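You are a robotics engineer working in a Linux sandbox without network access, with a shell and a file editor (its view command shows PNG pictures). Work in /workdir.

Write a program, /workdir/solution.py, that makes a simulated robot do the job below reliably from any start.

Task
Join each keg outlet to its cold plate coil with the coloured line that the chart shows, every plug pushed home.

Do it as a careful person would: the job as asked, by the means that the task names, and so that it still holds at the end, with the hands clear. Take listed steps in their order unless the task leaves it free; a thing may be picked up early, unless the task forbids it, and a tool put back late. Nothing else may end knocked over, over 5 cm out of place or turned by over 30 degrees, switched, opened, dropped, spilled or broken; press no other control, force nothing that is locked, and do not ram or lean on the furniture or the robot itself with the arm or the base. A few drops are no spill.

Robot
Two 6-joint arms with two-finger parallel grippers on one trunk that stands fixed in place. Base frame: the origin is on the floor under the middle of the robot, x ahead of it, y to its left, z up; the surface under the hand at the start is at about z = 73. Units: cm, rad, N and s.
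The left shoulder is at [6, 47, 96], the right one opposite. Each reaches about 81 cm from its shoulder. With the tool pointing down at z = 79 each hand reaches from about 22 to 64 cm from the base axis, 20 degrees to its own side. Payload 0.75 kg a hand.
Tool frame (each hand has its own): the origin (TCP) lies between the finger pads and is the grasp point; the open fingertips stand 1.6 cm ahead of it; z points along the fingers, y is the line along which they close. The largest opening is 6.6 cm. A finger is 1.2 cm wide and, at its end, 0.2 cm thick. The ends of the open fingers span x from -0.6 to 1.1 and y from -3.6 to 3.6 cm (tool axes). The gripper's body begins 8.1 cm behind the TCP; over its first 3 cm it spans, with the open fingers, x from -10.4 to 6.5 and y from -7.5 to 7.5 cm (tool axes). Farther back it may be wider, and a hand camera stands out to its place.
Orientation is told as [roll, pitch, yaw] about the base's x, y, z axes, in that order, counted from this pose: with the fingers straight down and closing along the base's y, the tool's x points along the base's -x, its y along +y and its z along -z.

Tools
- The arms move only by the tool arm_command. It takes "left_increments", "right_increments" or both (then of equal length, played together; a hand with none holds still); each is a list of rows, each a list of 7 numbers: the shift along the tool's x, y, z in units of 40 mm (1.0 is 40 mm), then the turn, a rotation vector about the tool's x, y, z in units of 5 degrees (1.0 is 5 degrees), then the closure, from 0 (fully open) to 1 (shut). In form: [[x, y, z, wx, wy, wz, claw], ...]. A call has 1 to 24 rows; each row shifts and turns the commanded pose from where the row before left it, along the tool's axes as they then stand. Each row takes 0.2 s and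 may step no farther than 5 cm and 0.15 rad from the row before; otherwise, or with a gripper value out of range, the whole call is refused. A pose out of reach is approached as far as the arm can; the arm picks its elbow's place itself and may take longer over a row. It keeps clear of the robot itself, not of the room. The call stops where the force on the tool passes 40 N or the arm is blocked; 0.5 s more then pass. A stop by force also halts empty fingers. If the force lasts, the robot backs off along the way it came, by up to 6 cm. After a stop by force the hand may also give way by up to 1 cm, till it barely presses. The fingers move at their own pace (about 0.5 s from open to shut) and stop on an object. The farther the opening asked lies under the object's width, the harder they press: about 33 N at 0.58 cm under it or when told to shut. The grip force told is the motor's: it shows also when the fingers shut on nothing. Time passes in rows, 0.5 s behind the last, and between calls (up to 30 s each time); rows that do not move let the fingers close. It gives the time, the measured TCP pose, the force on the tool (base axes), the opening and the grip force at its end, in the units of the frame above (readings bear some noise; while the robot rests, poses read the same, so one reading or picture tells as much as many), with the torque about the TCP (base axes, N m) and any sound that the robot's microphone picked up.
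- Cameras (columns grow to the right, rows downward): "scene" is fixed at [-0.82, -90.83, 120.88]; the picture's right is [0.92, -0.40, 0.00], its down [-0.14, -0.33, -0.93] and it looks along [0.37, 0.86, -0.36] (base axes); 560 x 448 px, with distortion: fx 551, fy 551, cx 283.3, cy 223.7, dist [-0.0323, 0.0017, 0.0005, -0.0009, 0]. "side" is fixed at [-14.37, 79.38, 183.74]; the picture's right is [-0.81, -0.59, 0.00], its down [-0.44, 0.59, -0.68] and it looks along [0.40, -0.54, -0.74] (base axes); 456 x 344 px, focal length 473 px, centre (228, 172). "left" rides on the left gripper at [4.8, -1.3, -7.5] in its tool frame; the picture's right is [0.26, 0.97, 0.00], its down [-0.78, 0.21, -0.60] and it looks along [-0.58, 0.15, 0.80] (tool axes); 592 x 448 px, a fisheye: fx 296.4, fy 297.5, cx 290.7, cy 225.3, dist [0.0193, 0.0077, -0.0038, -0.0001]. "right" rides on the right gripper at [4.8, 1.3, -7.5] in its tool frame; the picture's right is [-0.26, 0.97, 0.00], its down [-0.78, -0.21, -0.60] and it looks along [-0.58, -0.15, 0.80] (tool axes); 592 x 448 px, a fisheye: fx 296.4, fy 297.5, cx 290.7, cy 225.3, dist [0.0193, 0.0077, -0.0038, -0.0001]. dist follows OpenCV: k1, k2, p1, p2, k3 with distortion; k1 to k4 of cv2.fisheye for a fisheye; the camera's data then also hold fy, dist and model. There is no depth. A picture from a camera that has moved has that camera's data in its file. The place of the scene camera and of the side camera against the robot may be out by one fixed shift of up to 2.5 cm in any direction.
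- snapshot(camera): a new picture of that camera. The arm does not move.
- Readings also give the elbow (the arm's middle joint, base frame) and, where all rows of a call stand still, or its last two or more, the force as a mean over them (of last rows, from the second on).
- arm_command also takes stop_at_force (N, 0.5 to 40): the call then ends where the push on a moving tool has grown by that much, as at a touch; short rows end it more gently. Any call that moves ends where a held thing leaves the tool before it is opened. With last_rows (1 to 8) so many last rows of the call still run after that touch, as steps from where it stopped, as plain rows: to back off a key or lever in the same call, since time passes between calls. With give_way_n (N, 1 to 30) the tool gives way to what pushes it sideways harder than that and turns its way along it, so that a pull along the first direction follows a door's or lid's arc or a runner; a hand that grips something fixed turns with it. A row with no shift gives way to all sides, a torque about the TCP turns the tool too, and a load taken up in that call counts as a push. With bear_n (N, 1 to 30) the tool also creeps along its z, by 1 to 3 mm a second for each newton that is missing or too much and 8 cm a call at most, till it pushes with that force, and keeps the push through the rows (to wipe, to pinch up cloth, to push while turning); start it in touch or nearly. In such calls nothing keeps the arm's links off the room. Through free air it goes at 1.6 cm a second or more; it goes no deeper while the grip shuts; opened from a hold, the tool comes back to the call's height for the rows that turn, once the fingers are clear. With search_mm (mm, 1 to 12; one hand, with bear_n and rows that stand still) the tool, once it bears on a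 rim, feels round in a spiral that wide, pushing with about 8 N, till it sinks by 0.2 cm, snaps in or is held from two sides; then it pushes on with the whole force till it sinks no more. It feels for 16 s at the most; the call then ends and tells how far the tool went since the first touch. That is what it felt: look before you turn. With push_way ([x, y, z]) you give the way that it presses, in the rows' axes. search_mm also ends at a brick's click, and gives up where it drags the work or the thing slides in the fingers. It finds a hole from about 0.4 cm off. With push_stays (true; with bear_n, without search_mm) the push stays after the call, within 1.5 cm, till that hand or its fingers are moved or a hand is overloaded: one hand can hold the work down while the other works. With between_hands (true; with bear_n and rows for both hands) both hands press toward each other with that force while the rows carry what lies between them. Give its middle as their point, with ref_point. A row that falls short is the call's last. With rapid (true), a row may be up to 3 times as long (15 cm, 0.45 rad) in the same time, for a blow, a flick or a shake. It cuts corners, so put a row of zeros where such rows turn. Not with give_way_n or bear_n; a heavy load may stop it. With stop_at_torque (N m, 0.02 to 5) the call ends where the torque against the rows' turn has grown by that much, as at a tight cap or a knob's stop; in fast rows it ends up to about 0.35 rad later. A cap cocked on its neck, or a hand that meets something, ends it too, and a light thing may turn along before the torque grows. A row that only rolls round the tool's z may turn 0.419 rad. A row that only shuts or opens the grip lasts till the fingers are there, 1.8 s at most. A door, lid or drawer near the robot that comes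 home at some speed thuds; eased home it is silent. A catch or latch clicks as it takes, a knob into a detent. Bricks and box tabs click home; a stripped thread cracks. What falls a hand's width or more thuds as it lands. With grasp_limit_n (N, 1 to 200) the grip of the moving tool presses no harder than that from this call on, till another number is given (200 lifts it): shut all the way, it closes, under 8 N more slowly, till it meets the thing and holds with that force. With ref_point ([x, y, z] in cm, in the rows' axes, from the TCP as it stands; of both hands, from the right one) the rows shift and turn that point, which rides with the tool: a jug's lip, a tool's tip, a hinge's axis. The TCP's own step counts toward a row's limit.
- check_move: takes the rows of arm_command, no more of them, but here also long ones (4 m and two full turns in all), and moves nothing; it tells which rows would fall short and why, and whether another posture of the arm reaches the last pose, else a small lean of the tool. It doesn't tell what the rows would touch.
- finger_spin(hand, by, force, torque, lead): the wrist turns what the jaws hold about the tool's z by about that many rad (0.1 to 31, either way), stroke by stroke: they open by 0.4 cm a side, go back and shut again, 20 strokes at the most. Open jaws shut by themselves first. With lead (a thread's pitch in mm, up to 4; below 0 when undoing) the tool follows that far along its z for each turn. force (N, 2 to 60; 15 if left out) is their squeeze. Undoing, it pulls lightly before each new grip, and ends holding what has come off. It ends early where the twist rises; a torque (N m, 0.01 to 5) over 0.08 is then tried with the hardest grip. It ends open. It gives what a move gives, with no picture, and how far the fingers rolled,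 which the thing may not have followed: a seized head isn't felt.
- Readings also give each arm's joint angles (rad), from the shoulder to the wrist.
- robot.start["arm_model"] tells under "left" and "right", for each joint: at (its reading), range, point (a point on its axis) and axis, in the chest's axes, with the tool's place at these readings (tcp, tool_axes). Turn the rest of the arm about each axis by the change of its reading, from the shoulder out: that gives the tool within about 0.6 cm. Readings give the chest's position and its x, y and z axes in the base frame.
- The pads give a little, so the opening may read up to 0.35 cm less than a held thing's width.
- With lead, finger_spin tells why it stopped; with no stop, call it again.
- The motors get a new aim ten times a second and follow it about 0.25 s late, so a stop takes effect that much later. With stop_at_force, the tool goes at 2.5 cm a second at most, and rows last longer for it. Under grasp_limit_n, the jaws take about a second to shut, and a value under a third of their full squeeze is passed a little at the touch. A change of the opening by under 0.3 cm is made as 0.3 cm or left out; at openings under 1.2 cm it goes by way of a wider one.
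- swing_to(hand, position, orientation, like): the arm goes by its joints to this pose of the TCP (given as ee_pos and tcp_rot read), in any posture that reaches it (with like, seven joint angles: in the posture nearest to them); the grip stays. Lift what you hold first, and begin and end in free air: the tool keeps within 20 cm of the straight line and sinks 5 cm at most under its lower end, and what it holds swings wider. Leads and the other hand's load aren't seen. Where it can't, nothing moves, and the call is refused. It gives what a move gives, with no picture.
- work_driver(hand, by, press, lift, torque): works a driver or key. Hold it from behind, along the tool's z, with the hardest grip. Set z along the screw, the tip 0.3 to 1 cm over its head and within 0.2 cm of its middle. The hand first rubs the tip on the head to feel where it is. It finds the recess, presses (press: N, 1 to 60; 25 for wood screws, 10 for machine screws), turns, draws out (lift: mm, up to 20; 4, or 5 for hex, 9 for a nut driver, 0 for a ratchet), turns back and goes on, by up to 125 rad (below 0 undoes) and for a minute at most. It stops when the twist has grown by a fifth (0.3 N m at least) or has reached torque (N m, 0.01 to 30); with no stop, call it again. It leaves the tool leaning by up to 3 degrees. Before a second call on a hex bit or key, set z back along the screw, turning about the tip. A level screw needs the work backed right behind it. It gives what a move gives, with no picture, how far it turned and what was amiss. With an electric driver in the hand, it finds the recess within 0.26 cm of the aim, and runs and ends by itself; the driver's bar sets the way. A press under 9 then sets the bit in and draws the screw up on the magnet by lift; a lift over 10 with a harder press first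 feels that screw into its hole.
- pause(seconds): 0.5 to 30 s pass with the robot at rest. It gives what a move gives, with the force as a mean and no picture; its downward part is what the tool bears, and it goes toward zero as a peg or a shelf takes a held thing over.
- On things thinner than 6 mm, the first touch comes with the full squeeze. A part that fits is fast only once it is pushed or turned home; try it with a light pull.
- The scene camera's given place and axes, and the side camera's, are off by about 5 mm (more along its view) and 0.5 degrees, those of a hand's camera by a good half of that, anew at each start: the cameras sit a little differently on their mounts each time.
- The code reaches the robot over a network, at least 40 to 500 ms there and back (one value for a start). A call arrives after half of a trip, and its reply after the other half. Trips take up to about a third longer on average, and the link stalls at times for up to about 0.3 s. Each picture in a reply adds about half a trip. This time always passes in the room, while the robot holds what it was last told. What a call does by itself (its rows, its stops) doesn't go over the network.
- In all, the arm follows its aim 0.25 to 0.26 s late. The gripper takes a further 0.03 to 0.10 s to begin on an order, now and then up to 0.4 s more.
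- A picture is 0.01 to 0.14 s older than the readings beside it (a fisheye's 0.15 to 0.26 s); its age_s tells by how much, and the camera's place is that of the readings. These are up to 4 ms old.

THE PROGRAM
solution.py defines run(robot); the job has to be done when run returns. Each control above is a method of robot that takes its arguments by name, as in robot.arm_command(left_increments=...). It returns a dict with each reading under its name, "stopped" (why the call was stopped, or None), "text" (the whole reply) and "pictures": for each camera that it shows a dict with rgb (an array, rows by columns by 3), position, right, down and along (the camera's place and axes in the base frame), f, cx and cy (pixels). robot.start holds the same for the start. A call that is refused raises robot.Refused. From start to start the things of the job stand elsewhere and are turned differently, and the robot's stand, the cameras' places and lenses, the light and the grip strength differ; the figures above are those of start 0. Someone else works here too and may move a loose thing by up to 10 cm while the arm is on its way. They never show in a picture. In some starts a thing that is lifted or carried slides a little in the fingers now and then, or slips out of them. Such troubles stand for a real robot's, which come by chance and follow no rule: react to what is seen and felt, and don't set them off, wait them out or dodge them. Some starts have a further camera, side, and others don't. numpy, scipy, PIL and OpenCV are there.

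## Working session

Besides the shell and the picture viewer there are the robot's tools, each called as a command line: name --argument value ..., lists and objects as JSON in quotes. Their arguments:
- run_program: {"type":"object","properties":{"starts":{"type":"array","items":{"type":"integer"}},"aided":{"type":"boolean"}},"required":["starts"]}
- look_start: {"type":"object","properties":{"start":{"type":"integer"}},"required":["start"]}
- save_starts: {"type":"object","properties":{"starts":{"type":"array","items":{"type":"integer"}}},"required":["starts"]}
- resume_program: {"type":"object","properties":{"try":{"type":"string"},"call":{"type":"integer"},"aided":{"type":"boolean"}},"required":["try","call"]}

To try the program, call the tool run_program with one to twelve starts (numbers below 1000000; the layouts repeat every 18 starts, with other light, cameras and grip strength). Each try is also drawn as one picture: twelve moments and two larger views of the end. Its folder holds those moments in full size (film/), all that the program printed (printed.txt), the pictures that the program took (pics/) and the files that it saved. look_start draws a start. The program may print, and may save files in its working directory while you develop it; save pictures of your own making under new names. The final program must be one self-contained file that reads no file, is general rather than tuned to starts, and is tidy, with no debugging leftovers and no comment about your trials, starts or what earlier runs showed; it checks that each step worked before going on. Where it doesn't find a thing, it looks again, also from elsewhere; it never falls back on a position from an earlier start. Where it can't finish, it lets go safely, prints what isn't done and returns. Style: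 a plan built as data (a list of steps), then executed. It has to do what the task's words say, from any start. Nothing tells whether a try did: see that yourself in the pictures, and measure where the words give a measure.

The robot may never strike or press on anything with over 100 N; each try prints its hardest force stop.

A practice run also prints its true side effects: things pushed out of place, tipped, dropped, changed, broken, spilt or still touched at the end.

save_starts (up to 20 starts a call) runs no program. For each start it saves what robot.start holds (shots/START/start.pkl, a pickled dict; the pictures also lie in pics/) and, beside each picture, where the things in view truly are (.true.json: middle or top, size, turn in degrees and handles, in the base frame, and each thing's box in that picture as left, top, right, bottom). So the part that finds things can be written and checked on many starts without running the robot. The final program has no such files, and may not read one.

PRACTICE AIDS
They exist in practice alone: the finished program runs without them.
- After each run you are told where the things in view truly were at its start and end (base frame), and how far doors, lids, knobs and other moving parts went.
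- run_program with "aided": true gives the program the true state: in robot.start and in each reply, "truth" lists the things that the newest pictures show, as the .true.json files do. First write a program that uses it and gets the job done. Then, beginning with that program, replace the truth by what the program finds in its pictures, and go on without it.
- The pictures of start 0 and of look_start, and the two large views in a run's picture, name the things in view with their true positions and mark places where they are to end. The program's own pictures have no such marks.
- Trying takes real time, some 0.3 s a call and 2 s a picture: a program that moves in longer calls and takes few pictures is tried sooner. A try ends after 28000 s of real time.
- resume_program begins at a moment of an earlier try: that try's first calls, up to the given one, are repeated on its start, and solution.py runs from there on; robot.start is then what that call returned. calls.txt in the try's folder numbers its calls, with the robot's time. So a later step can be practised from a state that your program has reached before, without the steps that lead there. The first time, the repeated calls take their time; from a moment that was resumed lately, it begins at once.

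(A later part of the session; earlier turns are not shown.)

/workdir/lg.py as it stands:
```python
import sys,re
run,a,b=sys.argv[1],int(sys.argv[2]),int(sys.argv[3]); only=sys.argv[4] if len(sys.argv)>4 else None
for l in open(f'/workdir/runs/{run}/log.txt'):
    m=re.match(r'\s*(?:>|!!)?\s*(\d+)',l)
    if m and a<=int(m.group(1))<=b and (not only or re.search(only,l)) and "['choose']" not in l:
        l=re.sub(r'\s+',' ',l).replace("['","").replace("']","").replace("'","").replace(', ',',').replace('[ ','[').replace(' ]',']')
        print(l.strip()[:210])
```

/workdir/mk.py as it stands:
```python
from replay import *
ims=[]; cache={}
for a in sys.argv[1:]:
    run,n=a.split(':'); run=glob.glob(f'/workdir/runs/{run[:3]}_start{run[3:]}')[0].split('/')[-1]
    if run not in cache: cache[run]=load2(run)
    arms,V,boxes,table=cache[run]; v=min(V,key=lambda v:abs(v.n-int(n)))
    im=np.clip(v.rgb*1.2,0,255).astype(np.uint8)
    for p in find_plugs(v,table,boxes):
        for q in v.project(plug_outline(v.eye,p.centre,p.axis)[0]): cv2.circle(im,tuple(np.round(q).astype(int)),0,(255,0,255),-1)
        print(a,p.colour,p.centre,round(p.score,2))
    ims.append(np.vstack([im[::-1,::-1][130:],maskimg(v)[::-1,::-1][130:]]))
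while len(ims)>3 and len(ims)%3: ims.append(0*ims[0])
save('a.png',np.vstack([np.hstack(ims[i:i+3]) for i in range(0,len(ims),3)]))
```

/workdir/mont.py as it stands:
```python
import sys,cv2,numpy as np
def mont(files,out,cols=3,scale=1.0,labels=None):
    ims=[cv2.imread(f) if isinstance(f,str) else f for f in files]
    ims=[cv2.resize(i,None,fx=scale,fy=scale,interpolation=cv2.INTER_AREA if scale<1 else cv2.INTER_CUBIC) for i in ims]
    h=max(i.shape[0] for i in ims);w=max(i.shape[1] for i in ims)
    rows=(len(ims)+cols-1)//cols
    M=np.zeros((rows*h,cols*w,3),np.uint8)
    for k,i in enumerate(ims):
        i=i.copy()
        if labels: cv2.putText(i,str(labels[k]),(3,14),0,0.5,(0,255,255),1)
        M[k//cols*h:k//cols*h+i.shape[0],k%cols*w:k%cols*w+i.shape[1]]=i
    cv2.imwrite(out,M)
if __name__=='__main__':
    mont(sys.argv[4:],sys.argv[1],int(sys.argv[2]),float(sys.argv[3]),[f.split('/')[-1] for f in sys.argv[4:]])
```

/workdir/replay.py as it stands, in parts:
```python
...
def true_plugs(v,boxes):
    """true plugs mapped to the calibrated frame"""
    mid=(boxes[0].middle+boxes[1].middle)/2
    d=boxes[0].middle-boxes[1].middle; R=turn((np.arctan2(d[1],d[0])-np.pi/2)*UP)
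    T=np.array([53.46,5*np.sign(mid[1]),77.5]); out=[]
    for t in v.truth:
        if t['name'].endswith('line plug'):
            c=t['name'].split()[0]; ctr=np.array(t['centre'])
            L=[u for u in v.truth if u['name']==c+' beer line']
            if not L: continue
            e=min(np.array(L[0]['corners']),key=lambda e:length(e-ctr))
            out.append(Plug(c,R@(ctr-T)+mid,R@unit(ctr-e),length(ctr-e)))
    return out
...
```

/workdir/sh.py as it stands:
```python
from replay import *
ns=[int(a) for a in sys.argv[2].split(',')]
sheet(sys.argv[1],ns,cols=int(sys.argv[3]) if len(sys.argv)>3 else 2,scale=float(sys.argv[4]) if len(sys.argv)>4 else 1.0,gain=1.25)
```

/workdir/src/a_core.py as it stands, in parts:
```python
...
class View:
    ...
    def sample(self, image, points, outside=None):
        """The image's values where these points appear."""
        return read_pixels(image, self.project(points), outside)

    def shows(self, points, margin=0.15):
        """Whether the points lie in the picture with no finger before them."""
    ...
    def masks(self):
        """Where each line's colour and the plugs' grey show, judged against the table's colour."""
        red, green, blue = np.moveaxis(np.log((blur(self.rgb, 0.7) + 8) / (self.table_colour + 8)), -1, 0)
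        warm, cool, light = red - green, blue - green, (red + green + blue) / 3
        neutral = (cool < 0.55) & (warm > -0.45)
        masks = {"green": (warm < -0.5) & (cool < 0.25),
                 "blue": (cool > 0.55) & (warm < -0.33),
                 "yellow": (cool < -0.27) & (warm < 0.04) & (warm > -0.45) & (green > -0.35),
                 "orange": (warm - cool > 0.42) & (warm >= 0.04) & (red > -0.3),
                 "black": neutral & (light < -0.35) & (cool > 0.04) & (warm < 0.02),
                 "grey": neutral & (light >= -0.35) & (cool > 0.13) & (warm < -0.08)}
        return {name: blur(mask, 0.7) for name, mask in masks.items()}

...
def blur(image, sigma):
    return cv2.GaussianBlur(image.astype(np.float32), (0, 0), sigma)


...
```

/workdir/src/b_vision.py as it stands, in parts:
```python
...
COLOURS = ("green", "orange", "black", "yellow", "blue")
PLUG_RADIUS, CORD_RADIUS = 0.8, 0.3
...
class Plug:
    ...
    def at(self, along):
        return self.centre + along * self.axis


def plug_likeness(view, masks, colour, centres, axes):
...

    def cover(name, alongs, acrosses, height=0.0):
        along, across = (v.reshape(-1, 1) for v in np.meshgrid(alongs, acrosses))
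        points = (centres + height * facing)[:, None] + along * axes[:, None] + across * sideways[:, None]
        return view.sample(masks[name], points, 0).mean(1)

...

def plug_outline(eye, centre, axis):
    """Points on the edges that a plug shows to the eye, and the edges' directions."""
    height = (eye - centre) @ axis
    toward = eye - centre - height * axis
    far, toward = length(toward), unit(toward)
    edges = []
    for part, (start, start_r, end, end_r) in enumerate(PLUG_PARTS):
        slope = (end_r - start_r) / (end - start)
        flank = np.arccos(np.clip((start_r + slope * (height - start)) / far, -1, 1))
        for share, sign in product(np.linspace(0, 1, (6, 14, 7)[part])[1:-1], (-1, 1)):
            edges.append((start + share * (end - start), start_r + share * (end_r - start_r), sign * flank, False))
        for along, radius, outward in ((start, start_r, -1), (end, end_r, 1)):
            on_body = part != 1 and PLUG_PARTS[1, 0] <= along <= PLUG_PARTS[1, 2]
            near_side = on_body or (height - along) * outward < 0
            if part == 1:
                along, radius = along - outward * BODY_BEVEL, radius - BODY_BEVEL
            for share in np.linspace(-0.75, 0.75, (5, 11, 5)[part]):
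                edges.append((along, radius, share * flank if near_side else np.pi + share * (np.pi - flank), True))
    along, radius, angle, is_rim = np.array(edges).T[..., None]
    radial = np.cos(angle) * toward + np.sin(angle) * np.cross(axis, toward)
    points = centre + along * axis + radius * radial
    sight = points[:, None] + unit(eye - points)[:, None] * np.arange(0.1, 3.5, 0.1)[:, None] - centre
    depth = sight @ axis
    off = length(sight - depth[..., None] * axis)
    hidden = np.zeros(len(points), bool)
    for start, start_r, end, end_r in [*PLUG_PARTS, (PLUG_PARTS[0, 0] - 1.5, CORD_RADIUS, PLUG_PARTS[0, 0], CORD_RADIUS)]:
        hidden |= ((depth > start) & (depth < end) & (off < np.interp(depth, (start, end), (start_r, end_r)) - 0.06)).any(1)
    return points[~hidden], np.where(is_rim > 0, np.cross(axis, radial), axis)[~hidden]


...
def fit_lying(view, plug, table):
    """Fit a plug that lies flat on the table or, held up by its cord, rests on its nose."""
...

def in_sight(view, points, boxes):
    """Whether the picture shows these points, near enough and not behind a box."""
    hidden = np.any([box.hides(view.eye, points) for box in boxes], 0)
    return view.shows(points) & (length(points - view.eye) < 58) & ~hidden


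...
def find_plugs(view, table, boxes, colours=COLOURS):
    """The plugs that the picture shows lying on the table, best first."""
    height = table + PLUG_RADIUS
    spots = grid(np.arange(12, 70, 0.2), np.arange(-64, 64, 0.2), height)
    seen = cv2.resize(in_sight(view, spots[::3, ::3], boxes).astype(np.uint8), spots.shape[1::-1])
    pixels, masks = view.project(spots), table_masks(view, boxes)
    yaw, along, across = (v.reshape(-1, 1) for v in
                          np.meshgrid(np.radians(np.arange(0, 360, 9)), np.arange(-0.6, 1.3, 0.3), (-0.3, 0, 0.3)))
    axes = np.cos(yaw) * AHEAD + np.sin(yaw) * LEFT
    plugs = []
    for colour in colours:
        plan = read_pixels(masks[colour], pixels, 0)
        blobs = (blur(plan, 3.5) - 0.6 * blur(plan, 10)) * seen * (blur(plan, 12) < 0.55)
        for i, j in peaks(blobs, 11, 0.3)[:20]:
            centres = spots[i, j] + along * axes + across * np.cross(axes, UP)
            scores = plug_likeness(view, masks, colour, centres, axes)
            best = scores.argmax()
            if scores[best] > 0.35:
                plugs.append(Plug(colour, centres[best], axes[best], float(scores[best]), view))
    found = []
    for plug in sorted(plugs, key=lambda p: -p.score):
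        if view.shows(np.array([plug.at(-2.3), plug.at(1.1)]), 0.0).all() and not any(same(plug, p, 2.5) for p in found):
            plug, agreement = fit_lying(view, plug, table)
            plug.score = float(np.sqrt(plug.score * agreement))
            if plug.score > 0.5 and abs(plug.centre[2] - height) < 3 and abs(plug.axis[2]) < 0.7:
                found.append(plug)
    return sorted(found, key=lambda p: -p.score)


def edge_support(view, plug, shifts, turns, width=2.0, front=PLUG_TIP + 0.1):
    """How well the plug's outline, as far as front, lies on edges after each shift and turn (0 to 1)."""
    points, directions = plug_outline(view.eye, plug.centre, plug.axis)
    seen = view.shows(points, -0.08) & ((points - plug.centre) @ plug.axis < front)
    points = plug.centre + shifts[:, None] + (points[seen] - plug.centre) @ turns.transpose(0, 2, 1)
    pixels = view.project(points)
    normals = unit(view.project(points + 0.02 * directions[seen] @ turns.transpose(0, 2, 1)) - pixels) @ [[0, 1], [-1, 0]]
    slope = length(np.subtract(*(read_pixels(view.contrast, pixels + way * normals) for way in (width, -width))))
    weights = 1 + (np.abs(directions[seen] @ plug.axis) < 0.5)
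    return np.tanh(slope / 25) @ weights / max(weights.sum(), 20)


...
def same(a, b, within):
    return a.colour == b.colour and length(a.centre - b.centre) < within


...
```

View /workdir/v/a.png

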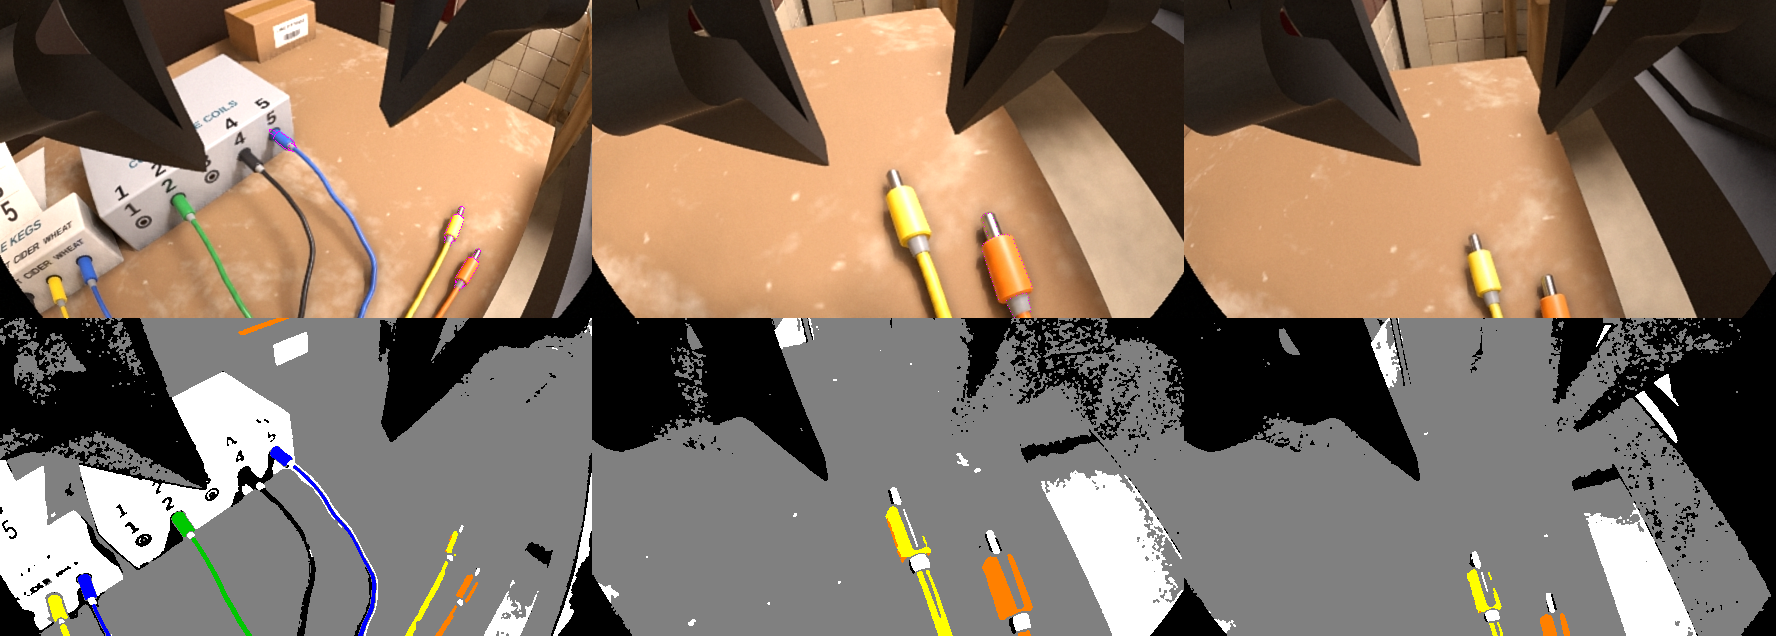

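```bash
cd /workdir && cat bench.py; time python bench.py 019_start2 019_start6 2>&1 | tail -30 | cut -c1-250
```

```text
from replay import *
from multiprocessing import Pool
def one(job):
    run,part=job
    arms,V,boxes,table=load2(run); out=[]; last=[]
    for v in V[8:]:
        if not v.ctx or v.ctx[-1] not in ('aim_grasp','choose'): continue
        T=true_plugs(v,boxes)
        key=(v.arm.hand,tuple(np.round(v.tool.p/3)),tuple(np.round(np.concatenate([t.centre for t in T]+[[0]])/1.5)))
        if key in last: continue
        last.append(key)
        if len(last)%4!=part: continue
        F=find_plugs(v,table,boxes)
        for t in T:
            if t.centre[2]>76.8: continue
            vis=in_sight(v,np.array([t.at(-3),t.at(2.7)]),boxes).all()
            m=[f for f in F if same(f,t,3)]
            if m: f=m[0]; out.append((run,v.n,t.colour,length(t.centre-v.eye),'hit',f.score,length((f.centre-t.centre)[:2]),f.centre[2]-t.centre[2],(bearing(f.axis)-bearing(t.axis)+180)%360-180,np.degrees(np.arcsin(t.axis[2])),np.degrees(np.arcsin(f.axis[2]))))
            elif vis: out.append((run,v.n,t.colour,length(t.centre-v.eye),'miss',0,0,0,0,np.degrees(np.arcsin(t.axis[2])),0))
        for f in F:
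            if not any(same(f,t,3) and t.centre[2]<=76.8 for t in T):
                seated=any(t.colour==f.colour and t.centre[2]>76.8 and length(np.cross(t.centre-v.eye,unit(f.centre-v.eye)))<2 for t in T)
                out.append((run,v.n,f.colour,length(f.centre-v.eye),'seated' if seated else 'false',f.score,*f.centre,0,0))
    return out
if __name__=='__main__':
    with Pool(4) as p: out=sum(p.map(one,[(r,k) for r in sys.argv[1:] for k in range(4)]),[])
    pickle.dump(out,open('bench.pkl','wb'))
    for lo,hi in ((0,21),(21,35),(35,60)):
        S=[o for o in out if lo<o[3]<=hi]; H=np.array([o[5:] for o in S if o[4]=='hit'])
        print(lo,hi,{k:sum(o[4]==k for o in S) for k in ('hit','miss','false','seated')},'xy',np.percentile(H[:,1],[50,95,100]),'z',np.percentile(abs(H[:,2]),[50,95,100]),'yaw',np.percentile(abs(H[:,3]),[50,95,100]),'tilt',np.percentile(abs(H[:,4]-H[:,5]),[50,95,100]))
    bad=[o for o in out if (o[3]<21 and (o[4]=='miss' or (o[4]=='hit' and (o[6]>0.6 or abs(o[8])>8)))) or o[4]=='false']
    for o in sorted(bad)[:int(__import__('os').environ.get('N',25))]: print(o[0][:3]+o[0][9:],o[1],o[2],round(o[3]),o[4],np.array(o[5:]))
Traceback (most recent call last):
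  File "/workdir/bench.py", line 30, in <module>
    print(lo,hi,{k:sum(o[4]==k for o in S) for k in ('hit','miss','false','seated')},'xy',np.percentile(H[:,1],[50,95,100]),'z',np.percentile(abs(H[:,2]),[50,95,100]),'yaw',np.percentile(abs(H[:,3]),[50,95,100]),'tilt',np.percentile(abs(H[:,4]-H[:,5]
                                                                                                        ~^^^^^
IndexError: too many indices for array: array is 1-dimensional, but 2 were indexed
real	0m40.403s
user	1m17.009s
sys	0m2.752s
```

```bash
cd /workdir && sed -i 's/T=np.array(\[53.46,5\*np.sign(mid\[1\]),77.5\])/T=np.array([53.46,5*round(mid[1]\/5),77.5])/' replay.py && for r in 019_start2 019_start4 019_start5 019_start6 019_start8; do tail -n1 runs/$r/log.txt | cut -c1-190; done; sed -i 's/if len(last)%4!=part/if len(last)%2!=part/; s/for k in range(4)/for k in range(2)/; s/Pool(4)/Pool(2)/' bench.py; time python bench.py 019_start2 019_start4 019_start5 019_start6 019_start8 2>&1 | tail -30 | cut -c1-250
```

```text
boxes [(array([53.29,  4.62, 77.16]), np.float64(-0.19860952449535527), np.float64(5.0014856444678175)), (array([ 53.19, -24.4 ,  77.15]), np.float64(-0.1978016260113421), np.float64(5.00673
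boxes [(array([53.32,  9.58, 77.41]), np.float64(-0.05767724044061885), np.float64(4.988164091320066)), (array([ 53.28, -19.34,  77.42]), np.float64(-0.08588847234945822), np.float64(4.98464
boxes [(array([53.01,  9.  , 77.12]), np.float64(-0.7164053030095533), np.float64(4.9961701887628065)), (array([ 52.65, -19.94,  77.11]), np.float64(-0.7394558164386197), np.float64(4.982835
boxes [(array([53.03,  4.2 , 77.77]), np.float64(-0.36990203464392707), np.float64(5.007236510028324)), (array([ 52.84, -24.82,  77.77]), np.float64(-0.3373984928668695), np.float64(5.001849
boxes [(array([53.05, 10.21, 77.41]), np.float64(0.8768391739254496), np.float64(4.987700803016106)), (array([ 53.49, -18.71,  77.41]), np.float64(0.8584095970348807), np.float64(4.988785394
0 21 {'hit': 108, 'miss': 4, 'false': 0, 'seated': 1} xy [0.13 0.27 0.85] z [0.14 0.39 0.47] yaw [  0.94   2.34 178.44] tilt [1.76 4.06 5.52]
21 35 {'hit': 132, 'miss': 2, 'false': 0, 'seated': 67} xy [0.1  0.23 0.97] z [0.08 0.17 0.25] yaw [  1.09   2.73 175.63] tilt [0.69 4.66 6.87]
35 60 {'hit': 801, 'miss': 44, 'false': 1, 'seated': 300} xy [0.11 0.26 1.04] z [0.09 0.15 1.  ] yaw [  0.91   2.66 178.69] tilt [ 0.3   1.85 21.65]
0192 436 yellow 16 miss [0. 0. 0. 0. 0. 0.]
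0192 786 yellow 17 miss [ 0.    0.    0.    0.   -6.83  0.  ]
0194 199 green 16 hit [  0.62   0.85   0.2  178.44   0.     1.31]
0195 99 black 40 false [ 0.5  44.27 10.22 73.55  0.    0.  ]
0195 174 blue 16 miss [ 0.    0.    0.    0.   -6.91  0.  ]
0195 176 blue 20 miss [ 0.    0.    0.    0.   -6.91  0.  ]
real	1m9.905s
user	2m5.683s
sys	0m2.534s
```

```bash
cd /workdir && python mk.py 0194:199 0195:174 0195:176
```

```text
0194:199 blue [ 42.46 -41.5   73.86] 0.98
0194:199 green [ 35.12 -36.11  73.91] 0.62
0195:174 green [35.44 22.68 73.57] 0.84
0195:174 yellow [29.17 37.34 73.57] 0.61
0195:176 green [35.5  22.61 73.55] 0.9
0195:176 orange [24.92 26.46 73.57] 0.85
0195:176 yellow [29.26 37.25 73.56] 0.73
```

View /workdir/v/a.png

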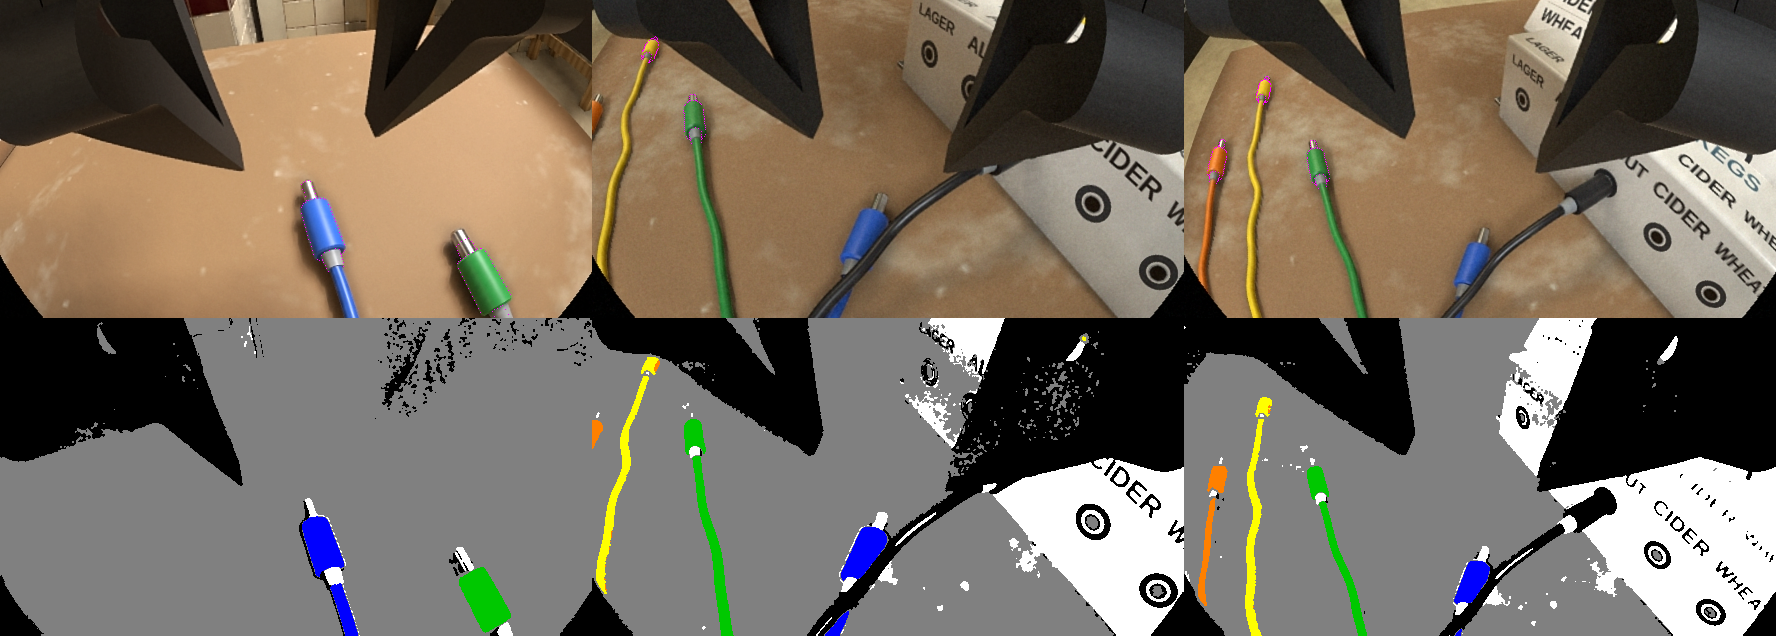

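```bash
cd /workdir && python lg.py 019_start2 813 836 | cut -c1-220; python lg.py 019_start2 836 1135 '^> \d+ (choose|resting|aim)|^!!|pop' | cut -c1-170; python sh.py 019_start2 812,818,839,902 4 0.7
```

```text
813 check right hand would fall short: row 7 (row 7: the arm would meet the robots body; short by 2.8 cm and 0.0 rad; n
814 check right hand would fall short: row 11 (row 11: the arm would meet the robots body; short by 4.5 cm and 0.0 rad;
815 check every row is in reach
> 815 choose () -> (<yellow R2>,G(cost 8.3 right [26.62 -42.38 74.37] z[0. 0. -1.] open 2.0 cord True direct False yellow[19.51 -42.61 73.56] ax[-0.99 0.1 0.] 0.52))
816 1599.0 [] l [29.37,32.46,106.04] F [1.5 -0.9 0.7] w 6.59 []
817 1603.1 aim_grasp r [27.34,-42.48,81.96] F [0.7 -0.3 0.6] w 4.51 []
> 818 near_find (view818) -> None
819 check right hand would fall short: row 8 (row 8: the arm would meet the robots body; short by 2.1 cm and 0.0 rad; n
820 check every row is in reach
821 1609.4 aim_grasp r [27.62,-42.03,85.51] F [-1. 0. 0.2] w 4.51 []
822 1611.7 aim_grasp r [28.18,-41.53,81.46] F [0.7 0.3 0.8] w 4.51 []
> 823 near_find (view823) -> yellow[19.68 -41.98 73.67] ax[-0.99 0.15 -0.05] 0.71
824 check right hand would fall short: row 16 (row 16: the arm would meet the robots body; short by 4.4 cm and 0.0 rad;
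825 check every row is in reach
> 825 aim_grasp (<yellow R2>) -> G(cost 8.1 right [28. -41.26 74.37] z[0. 0. -1.] open 2.0 cord True direct False yellow[19.68 -41.98 73.67] ax[-0.99 0.15 -0.05] 0.71)
826 1615.1 touch_down r [28.33,-41.23,77.14] F [-0.2 0.1 0.7] w 2.0 []
827 1616.1 touch_down r [28.35,-40.98,76.11] F [-0.1 0. 1.6] w 2.0 []
828 1617.0 touch_down r [28.45,-40.94,75.53] F [1. 0.6 1.] w 2.0 []
829 1618.8 touch_down r [28.31,-41.01,74.56] F [1. 0.4 1.8] w 2.0 [] ["stopped in row 6 (right hand): the force on the tool changed by as much as was asked; the commanded pose now lies on the rows line,as far a
> 829 touch_down () -> 0.10
830 1620.3 pick r [28.28,-41.03,74.56] F [0.1 0.1 -0.1] w 0.44 []
831 1621.9 pick r [28.05,-41.31,78.2] F [0.2 0. -1.5] w 0.44 []
> 831 pick () -> None
832 check every row is in reach
> 832 resting_place (<yellow R2>) -> P[27.02 -29.88 74.37]
833 1626.6 lay_down r [27.49,-29.93,80.65] F [-0.9 -1.6 -0.3] w 0.44 []
834 1627.9 lay_down r [27.39,-29.41,77.69] F [-1.3 -0.3 0.3] w 0.44 []
835 1629.8 lay_down r [27.45,-29.13,74.91] F [1.3 0.2 1.] w 0.44 []
836 1631.2 let_go r [27.45,-29.02,74.85] F [0.2 0. 0.8] w 2.85 []
> 884 choose () -> (<yellow R2>,G(cost 16.5 right [26.07 -12.44 74.37] z[0. 0. -1.] open 2.0 cord True direct False None))
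> 888 aim_grasp (<yellow R2>) -> G(cost 16.6 right [26.97 -11.7 74.37] z[0. 0. -1.] open 2.0 cord True direct False None)
!! 893 Trouble with the yellow line in coil 3 from the left: the fingers closed to 0.2 cm.
> 945 choose () -> (<yellow R2>,G(cost 19.0 right [26.64 -12.98 74.37] z[0. 0. -1.] open 2.0 cord True direct False None))
> 953 aim_grasp (<yellow R2>) -> G(cost 19.0 right [26.08 -12. 74.37] z[0. 0. -1.] open 2.0 cord True direct False None)
> 959 resting_place (<yellow R2>) -> P[31. -40. 74.37]
964 1908.9 let_go r [32.23,-22.66,83.51] F [0.4 0.5 -3.3] w 2.77 [] heard: pop
> 1006 choose () -> (<yellow R3>,G(cost 4.5 left [48.77 -0.7 74.85] z[0.31 -0.14 -0.94] open 3.0 cord False direct False yellow[49.43 -0.4 73.55] ax[0.42 0.91 -0.] 0.61))
> 1009 aim_grasp (<yellow R3>) -> G(cost 4.5 left [47.99 -0.29 75.48] z[0.26 -0.23 -0.94] open 3.0 cord False direct False yellow[48.54 -0.09 74.49] ax[0.61 0.7 -0.37] 0.
> 1015 resting_place (<yellow R3>) -> P[44.41 22. 74.6]
> 1030 choose () -> (<yellow R3>,G(cost 0.0 left [44.65 21.74 74.48] z[0.22 0.22 -0.95] open 3.0 cord False direct True yellow[45.25 22.34 73.55] ax[0.71 0.71 -0.] 0.90))
> 1033 aim_grasp (<yellow R3>) -> G(cost 0.0 left [44.61 21.83 74.48] z[0.22 0.22 -0.95] open 3.0 cord False direct True yellow[45.19 22.42 73.61] ax[0.7 0.71 -0.04] 0.96
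> 1113 choose () -> (<yellow R2>,G(cost 18.9 left [26.39 -3.63 74.37] z[0. 0. -1.] open 2.0 cord True direct False None))
> 1118 aim_grasp (<yellow R2>) -> G(cost 18.9 left [26.09 -3.03 74.37] z[0. 0. -1.] open 2.0 cord True direct False None)
> 1124 resting_place (<yellow R2>) -> P[31. -6. 74.37]
!! 1131 Trouble with the yellow line in coil 3 from the left: the left arm was held up on its way.
```

View /workdir/v/a.png

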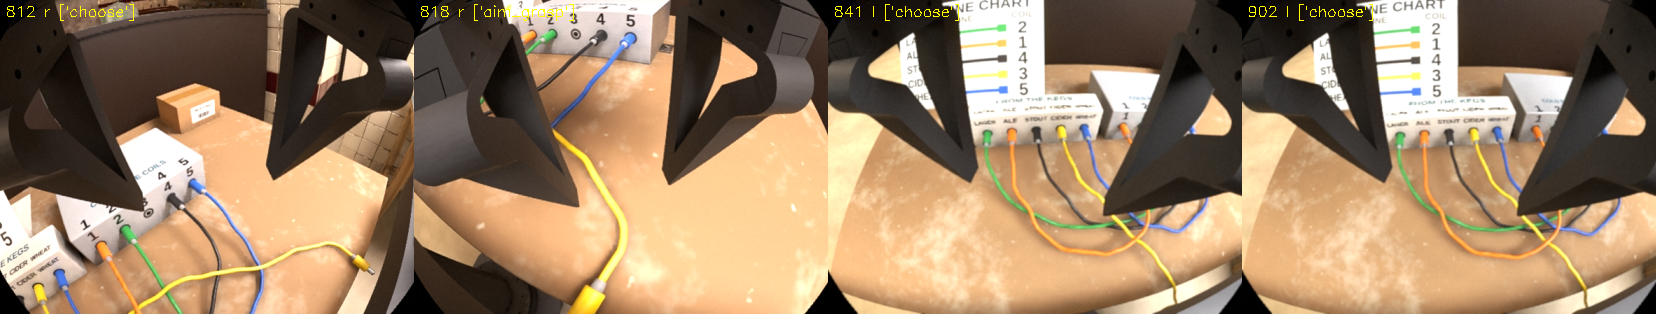

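```bash
cd /workdir && python - <<'EOF'
p='src/b_vision.py'; s=open(p).read()
def rep(a,b,new):
    global s
    i=s.index(a); j=s.index(b,i) if b else len(s)
    s=s[:i]+new+s[j:]
def sub(a,b):
    global s
    assert s.count(a)==1,(a,s.count(a))
    s=s.replace(a,b)
rep("    def cover(name","def plug_outline(",'''    def cover(name, alongs, acrosses, height=0.0, outside=0.0):
        along, across = (v.reshape(-1, 1) for v in np.meshgrid(alongs, acrosses))
        points = (centres + height * facing)[:, None] + along * axes[:, None] + across * sideways[:, None]
        return view.sample(masks[name], points, outside).mean(1)

    def shown_or_hidden(name, *where):
        hidden = sum(cover(other, *where, outside=0.25) for other in COLOURS if other != colour)
        return np.minimum(cover(name, *where) + 0.55 * hidden, 1)

    body = np.minimum(1.1 * cover(colour, (-1.4, -0.9, -0.4, 0.1, 0.7), (-0.5, 0, 0.5), 0.3), 1)
    flanks = 1 - cover(colour, (-1.4, -0.4, 0.6), (-1.2, 1.2))
    front = 1 - cover(colour, (2.3, 2.9), (-0.6, 0.6)) / 2 - cover(colour, (3.3, 3.8), (0,)) / 2
    collar = shown_or_hidden("grey", (-2.4, -2.2), (-0.15, 0.15), 0.4)
    cord = shown_or_hidden(colour, (-3.2, -3.6), (-0.1, 0.1), 0.2)
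    return body * flanks * front * (0.4 + 0.6 * collar) * (0.5 + 0.5 * cord)


''')
rep("            best = scores.argmax()\n            if scores","def edge_support(",'''            turned_round = axes @ axes[scores.argmax()] < -0.8
            guesses = [Plug(colour, centres[k], axes[k], float(scores[k]), view)
                       for k in (scores.argmax(), (scores * turned_round).argmax()) if scores[k] > max(0.3, 0.6 * scores.max())]
            plugs += filter(None, (confirm(view, guess, table) for guess in guesses))
    found = []
    for plug in sorted(plugs, key=lambda p: -p.score):
        if not any(same(plug, p, 2.5) for p in found):
            found.append(plug)
    return found


''')
sub("def in_sight(",'''def confirm(view, guess, table):
    """A guess fitted to the picture and scored by its likeness and its outline; None if it is no plug."""
    if not view.shows(np.array([guess.at(-2.1), guess.at(1.1)]), 0.0).all():
        return None
    plug, agreement = fit_lying(view, guess, table)
    score = float(np.sqrt(guess.score * agreement))
    plausible = score > 0.5 and abs(plug.centre[2] - table - PLUG_RADIUS) < 3 and abs(plug.axis[2]) < 0.7
    return replace(plug, score=score, view=view) if plausible else None


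def in_sight(''')
open(p,'w').write(s)
p='src/a_core.py'; s=open(p).read()
sub('''"yellow": (cool < -0.27) & (warm < 0.04) & (warm > -0.45) & (green > -0.35),''','''"yellow": (cool + 1.25 * np.minimum(warm, 0) < -0.3) & (warm < 0.04) & (warm > -0.45) & (green > -0.35),''')
sub('''        return {name: blur(mask, 0.7) for name, mask in masks.items()}''','''        for name in ("yellow", "orange"):  # close the gaps that highlights leave
            masks[name] = cv2.morphologyEx(masks[name].astype(np.uint8), cv2.MORPH_CLOSE, np.ones((5, 5)))
        return {name: blur(mask, 0.7) for name, mask in masks.items()}''')
open(p,'w').write(s)
EOF
time python bench.py 019_start2 019_start4 019_start5 019_start6 019_start8 2>&1 | tail -30 | cut -c1-250;  python mk.py 0192:433 0192:436 0195:174
```

```text
0 21 {'hit': 112, 'miss': 0, 'false': 0, 'seated': 1} xy [0.13 0.26 0.31] z [0.15 0.39 0.47] yaw [0.91 2.33 3.78] tilt [1.79 4.06 5.52]
21 35 {'hit': 142, 'miss': 1, 'false': 0, 'seated': 68} xy [0.11 0.25 0.97] z [0.08 0.17 0.25] yaw [  1.09   2.74 178.82] tilt [0.67 4.24 6.87]
35 60 {'hit': 839, 'miss': 17, 'false': 13, 'seated': 319} xy [0.11 0.27 1.04] z [0.09 0.15 1.  ] yaw [  0.92   2.82 178.69] tilt [ 0.29  1.87 21.65]
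0192 568 black 52 false [ 0.57 32.5  -9.17 73.55  0.    0.  ]
0192 717 black 53 false [  0.53  32.51 -10.97  73.56   0.     0.  ]
0192 724 yellow 52 false [ 0.56 52.16 -9.91 73.56  0.    0.  ]
0192 741 yellow 45 false [ 0.5  52.65 15.03 73.56  0.    0.  ]
0192 841 black 39 false [  0.54  32.3  -11.1   73.58   0.     0.  ]
0194 142 yellow 39 false [  0.52  30.02 -13.67  73.73   0.     0.  ]
0195 99 black 40 false [ 0.52 44.27 10.22 73.55  0.    0.  ]
0195 197 blue 43 false [  0.54  47.03 -33.51  73.55   0.     0.  ]
0195 203 blue 43 false [  0.52  46.93 -33.45  73.56   0.     0.  ]
0196 106 yellow 40 false [  0.55  32.59 -25.98  74.     0.     0.  ]
0196 181 yellow 40 false [  0.52  33.82 -25.78  74.     0.     0.  ]
0196 575 yellow 36 false [ 0.55 33.02  2.74 73.99  0.    0.  ]
0196 579 yellow 36 false [ 0.51 33.13  3.04 73.99  0.    0.  ]
0192:433 yellow [ 28.36 -40.63  73.56] 0.81
0192:433 orange [ 24.24 -36.7   73.56] 0.78
0192:433 blue [ 54.36 -36.41  73.56] 0.64
0192:436 yellow [ 28.44 -40.53  73.75] 0.92
0192:436 orange [ 24.39 -36.6   73.84] 0.76
0195:174 green [35.44 22.68 73.57] 0.88
0195:174 blue [43.86  9.73 73.74] 0.72
0195:174 yellow [29.17 37.35 73.57] 0.62
real	2m25.305s
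user	4m16.912s
sys	0m3.734s
```

View /workdir/v/a.png

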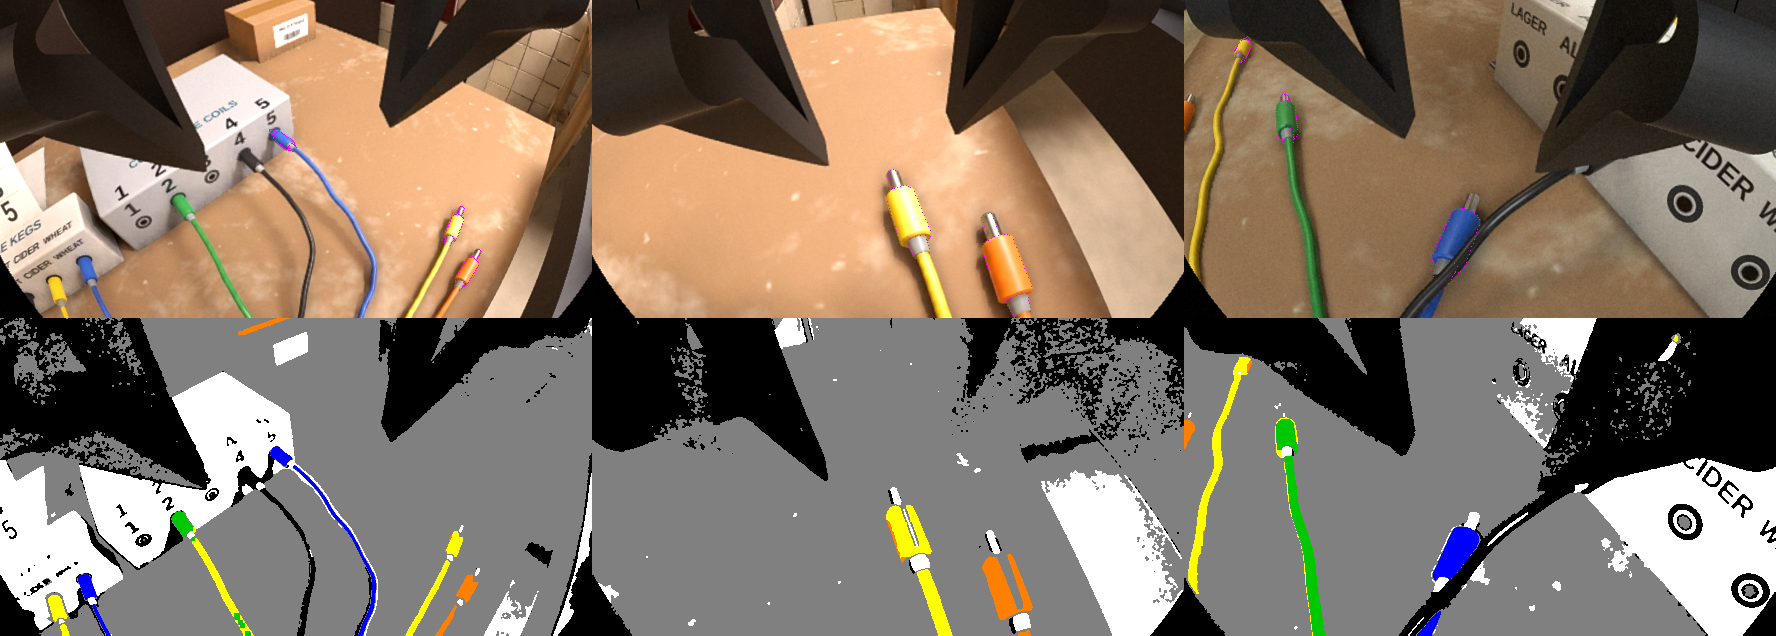

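```bash
cd /workdir && python - <<'EOF'
p='src/a_core.py'; s=open(p).read()
a='''"yellow": (cool + 1.25 * np.minimum(warm, 0) < -0.3) & (warm < 0.04) & (warm > -0.45) & (green > -0.35),'''
assert a in s
s=s.replace(a,'''"yellow": ((cool < -0.27) | pale_yellow) & (warm < 0.04) & (warm > -0.45) & (green > -0.35),''')
s=s.replace('''        masks = {"green"''','''        pale_yellow = (cool + 1.25 * warm < -0.3) & (red > 0.05)
        masks = {"green"''')
open(p,'w').write(s)
EOF
time python bench.py 019_start2 019_start4 019_start6 018_start3 017_start7 2>&1 | tail -30 | cut -c1-250
```

```text
0 21 {'hit': 106, 'miss': 0, 'false': 0, 'seated': 4} xy [0.11 0.25 0.31] z [0.09 0.32 0.47] yaw [0.93 2.35 3.62] tilt [1.65 4.07 5.67]
21 35 {'hit': 124, 'miss': 2, 'false': 1, 'seated': 67} xy [0.11 0.22 0.97] z [0.08 0.15 0.18] yaw [  1.     2.73 175.63] tilt [0.82 3.79 6.87]
35 60 {'hit': 724, 'miss': 21, 'false': 6, 'seated': 300} xy [0.09 0.24 1.04] z [0.08 0.1  1.  ] yaw [  0.92   2.71 178.69] tilt [ 0.22  1.77 21.65]
0177 219 black 45 false [ 0.58 36.44  2.93 73.87  0.    0.  ]
0177 352 black 41 false [ 0.5  19.81 13.94 73.88  0.    0.  ]
0177 352 yellow 38 false [ 0.59 48.78 13.77 73.88  0.    0.  ]
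0177 423 yellow 38 false [ 0.56 48.75 13.8  73.87  0.    0.  ]
0177 637 yellow 23 false [ 0.54 49.34 19.71 73.94  0.    0.  ]
0183 662 yellow 40 false [ 0.5  49.37  3.98 73.88  0.    0.  ]
0192 841 black 39 false [  0.54  32.3  -11.1   73.58   0.     0.  ]
real	2m21.377s
user	3m54.812s
sys	0m3.455s
```

```bash
cd /workdir && python lg.py 019_start2 1176 1189 '^> \d+ (choose|aim|touch)|^!!' | cut -c1-170; python lg.py 019_start2 1124 1133 | cut -c1-260; python sh.py 019_start2 887,1118,1182 3 0.7
```

```text
> 1178 choose () -> (<yellow R2>,G(cost 18.8 left [26.48 2.64 74.37] z[0. 0. -1.] open 2.0 cord True direct False None))
> 1183 aim_grasp (<yellow R2>) -> G(cost 18.7 left [26.2 3.31 74.37] z[0. 0. -1.] open 2.0 cord True direct False None)
> 1187 touch_down () -> 0.14
!! 1188 Trouble with the yellow line in coil 3 from the left: the fingers closed to 0.0 cm.
1124 2198.1 pick l [25.98,-2.62,77.44] F [-0.2 -0.5 -2.2] w 0.26 []
> 1124 pick () -> None
> 1124 resting_place (<yellow R2>) -> P[31. -6. 74.37]
1125 2202.7 lay_down l [30.55,-6.8,82.74] F [-3.2 5.4 -0.1] w 0.26 []
1126 2204.2 lay_down l [30.98,-6.39,78.18] F [-2.1 1.6 1.4] w 0.26 []
1127 2206.1 lay_down l [31.07,-6.06,75.12] F [-2.4 1.7 0.] w 0.26 []
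1128 2207.5 let_go l [31.12,-6.04,74.99] F [-3.3 4.6 1.4] w 2.77 []
1129 2208.8 let_go l [30.81,-5.42,75.45] F [-1.4 -0.9 -1.8] w 2.77 []
1130 2210.5 let_go l [31.16,-6.08,82.17] F [-0.9 -0.8 -1.8] w 2.77 []
> 1130 let_go () -> None
> 1130 lay_down (<yellow R2>) -> None
1131 2214.6 [] l [35.26,9.91,89.86] F [2.8 -2.8 -0.2] w 2.7 [] stopped in row 15 (left hand): the force on the tool passed its limit at 40 N (the readings are from after the stop); the commanded pose is now the
!! 1131 Trouble with the yellow line in coil 3 from the left: the left arm was held up on its way.
> 1131 recover () -> None
1132 2217.6 [] l [29.61,32.19,105.58] F [1.6 -1.2 1.] w 2.77 []
> 1132 recover () -> None
1133 2218.9 [] r [30.41,-33.28,106.01] F [-0.2 -0.1 -0.5] w 6.55 []
```

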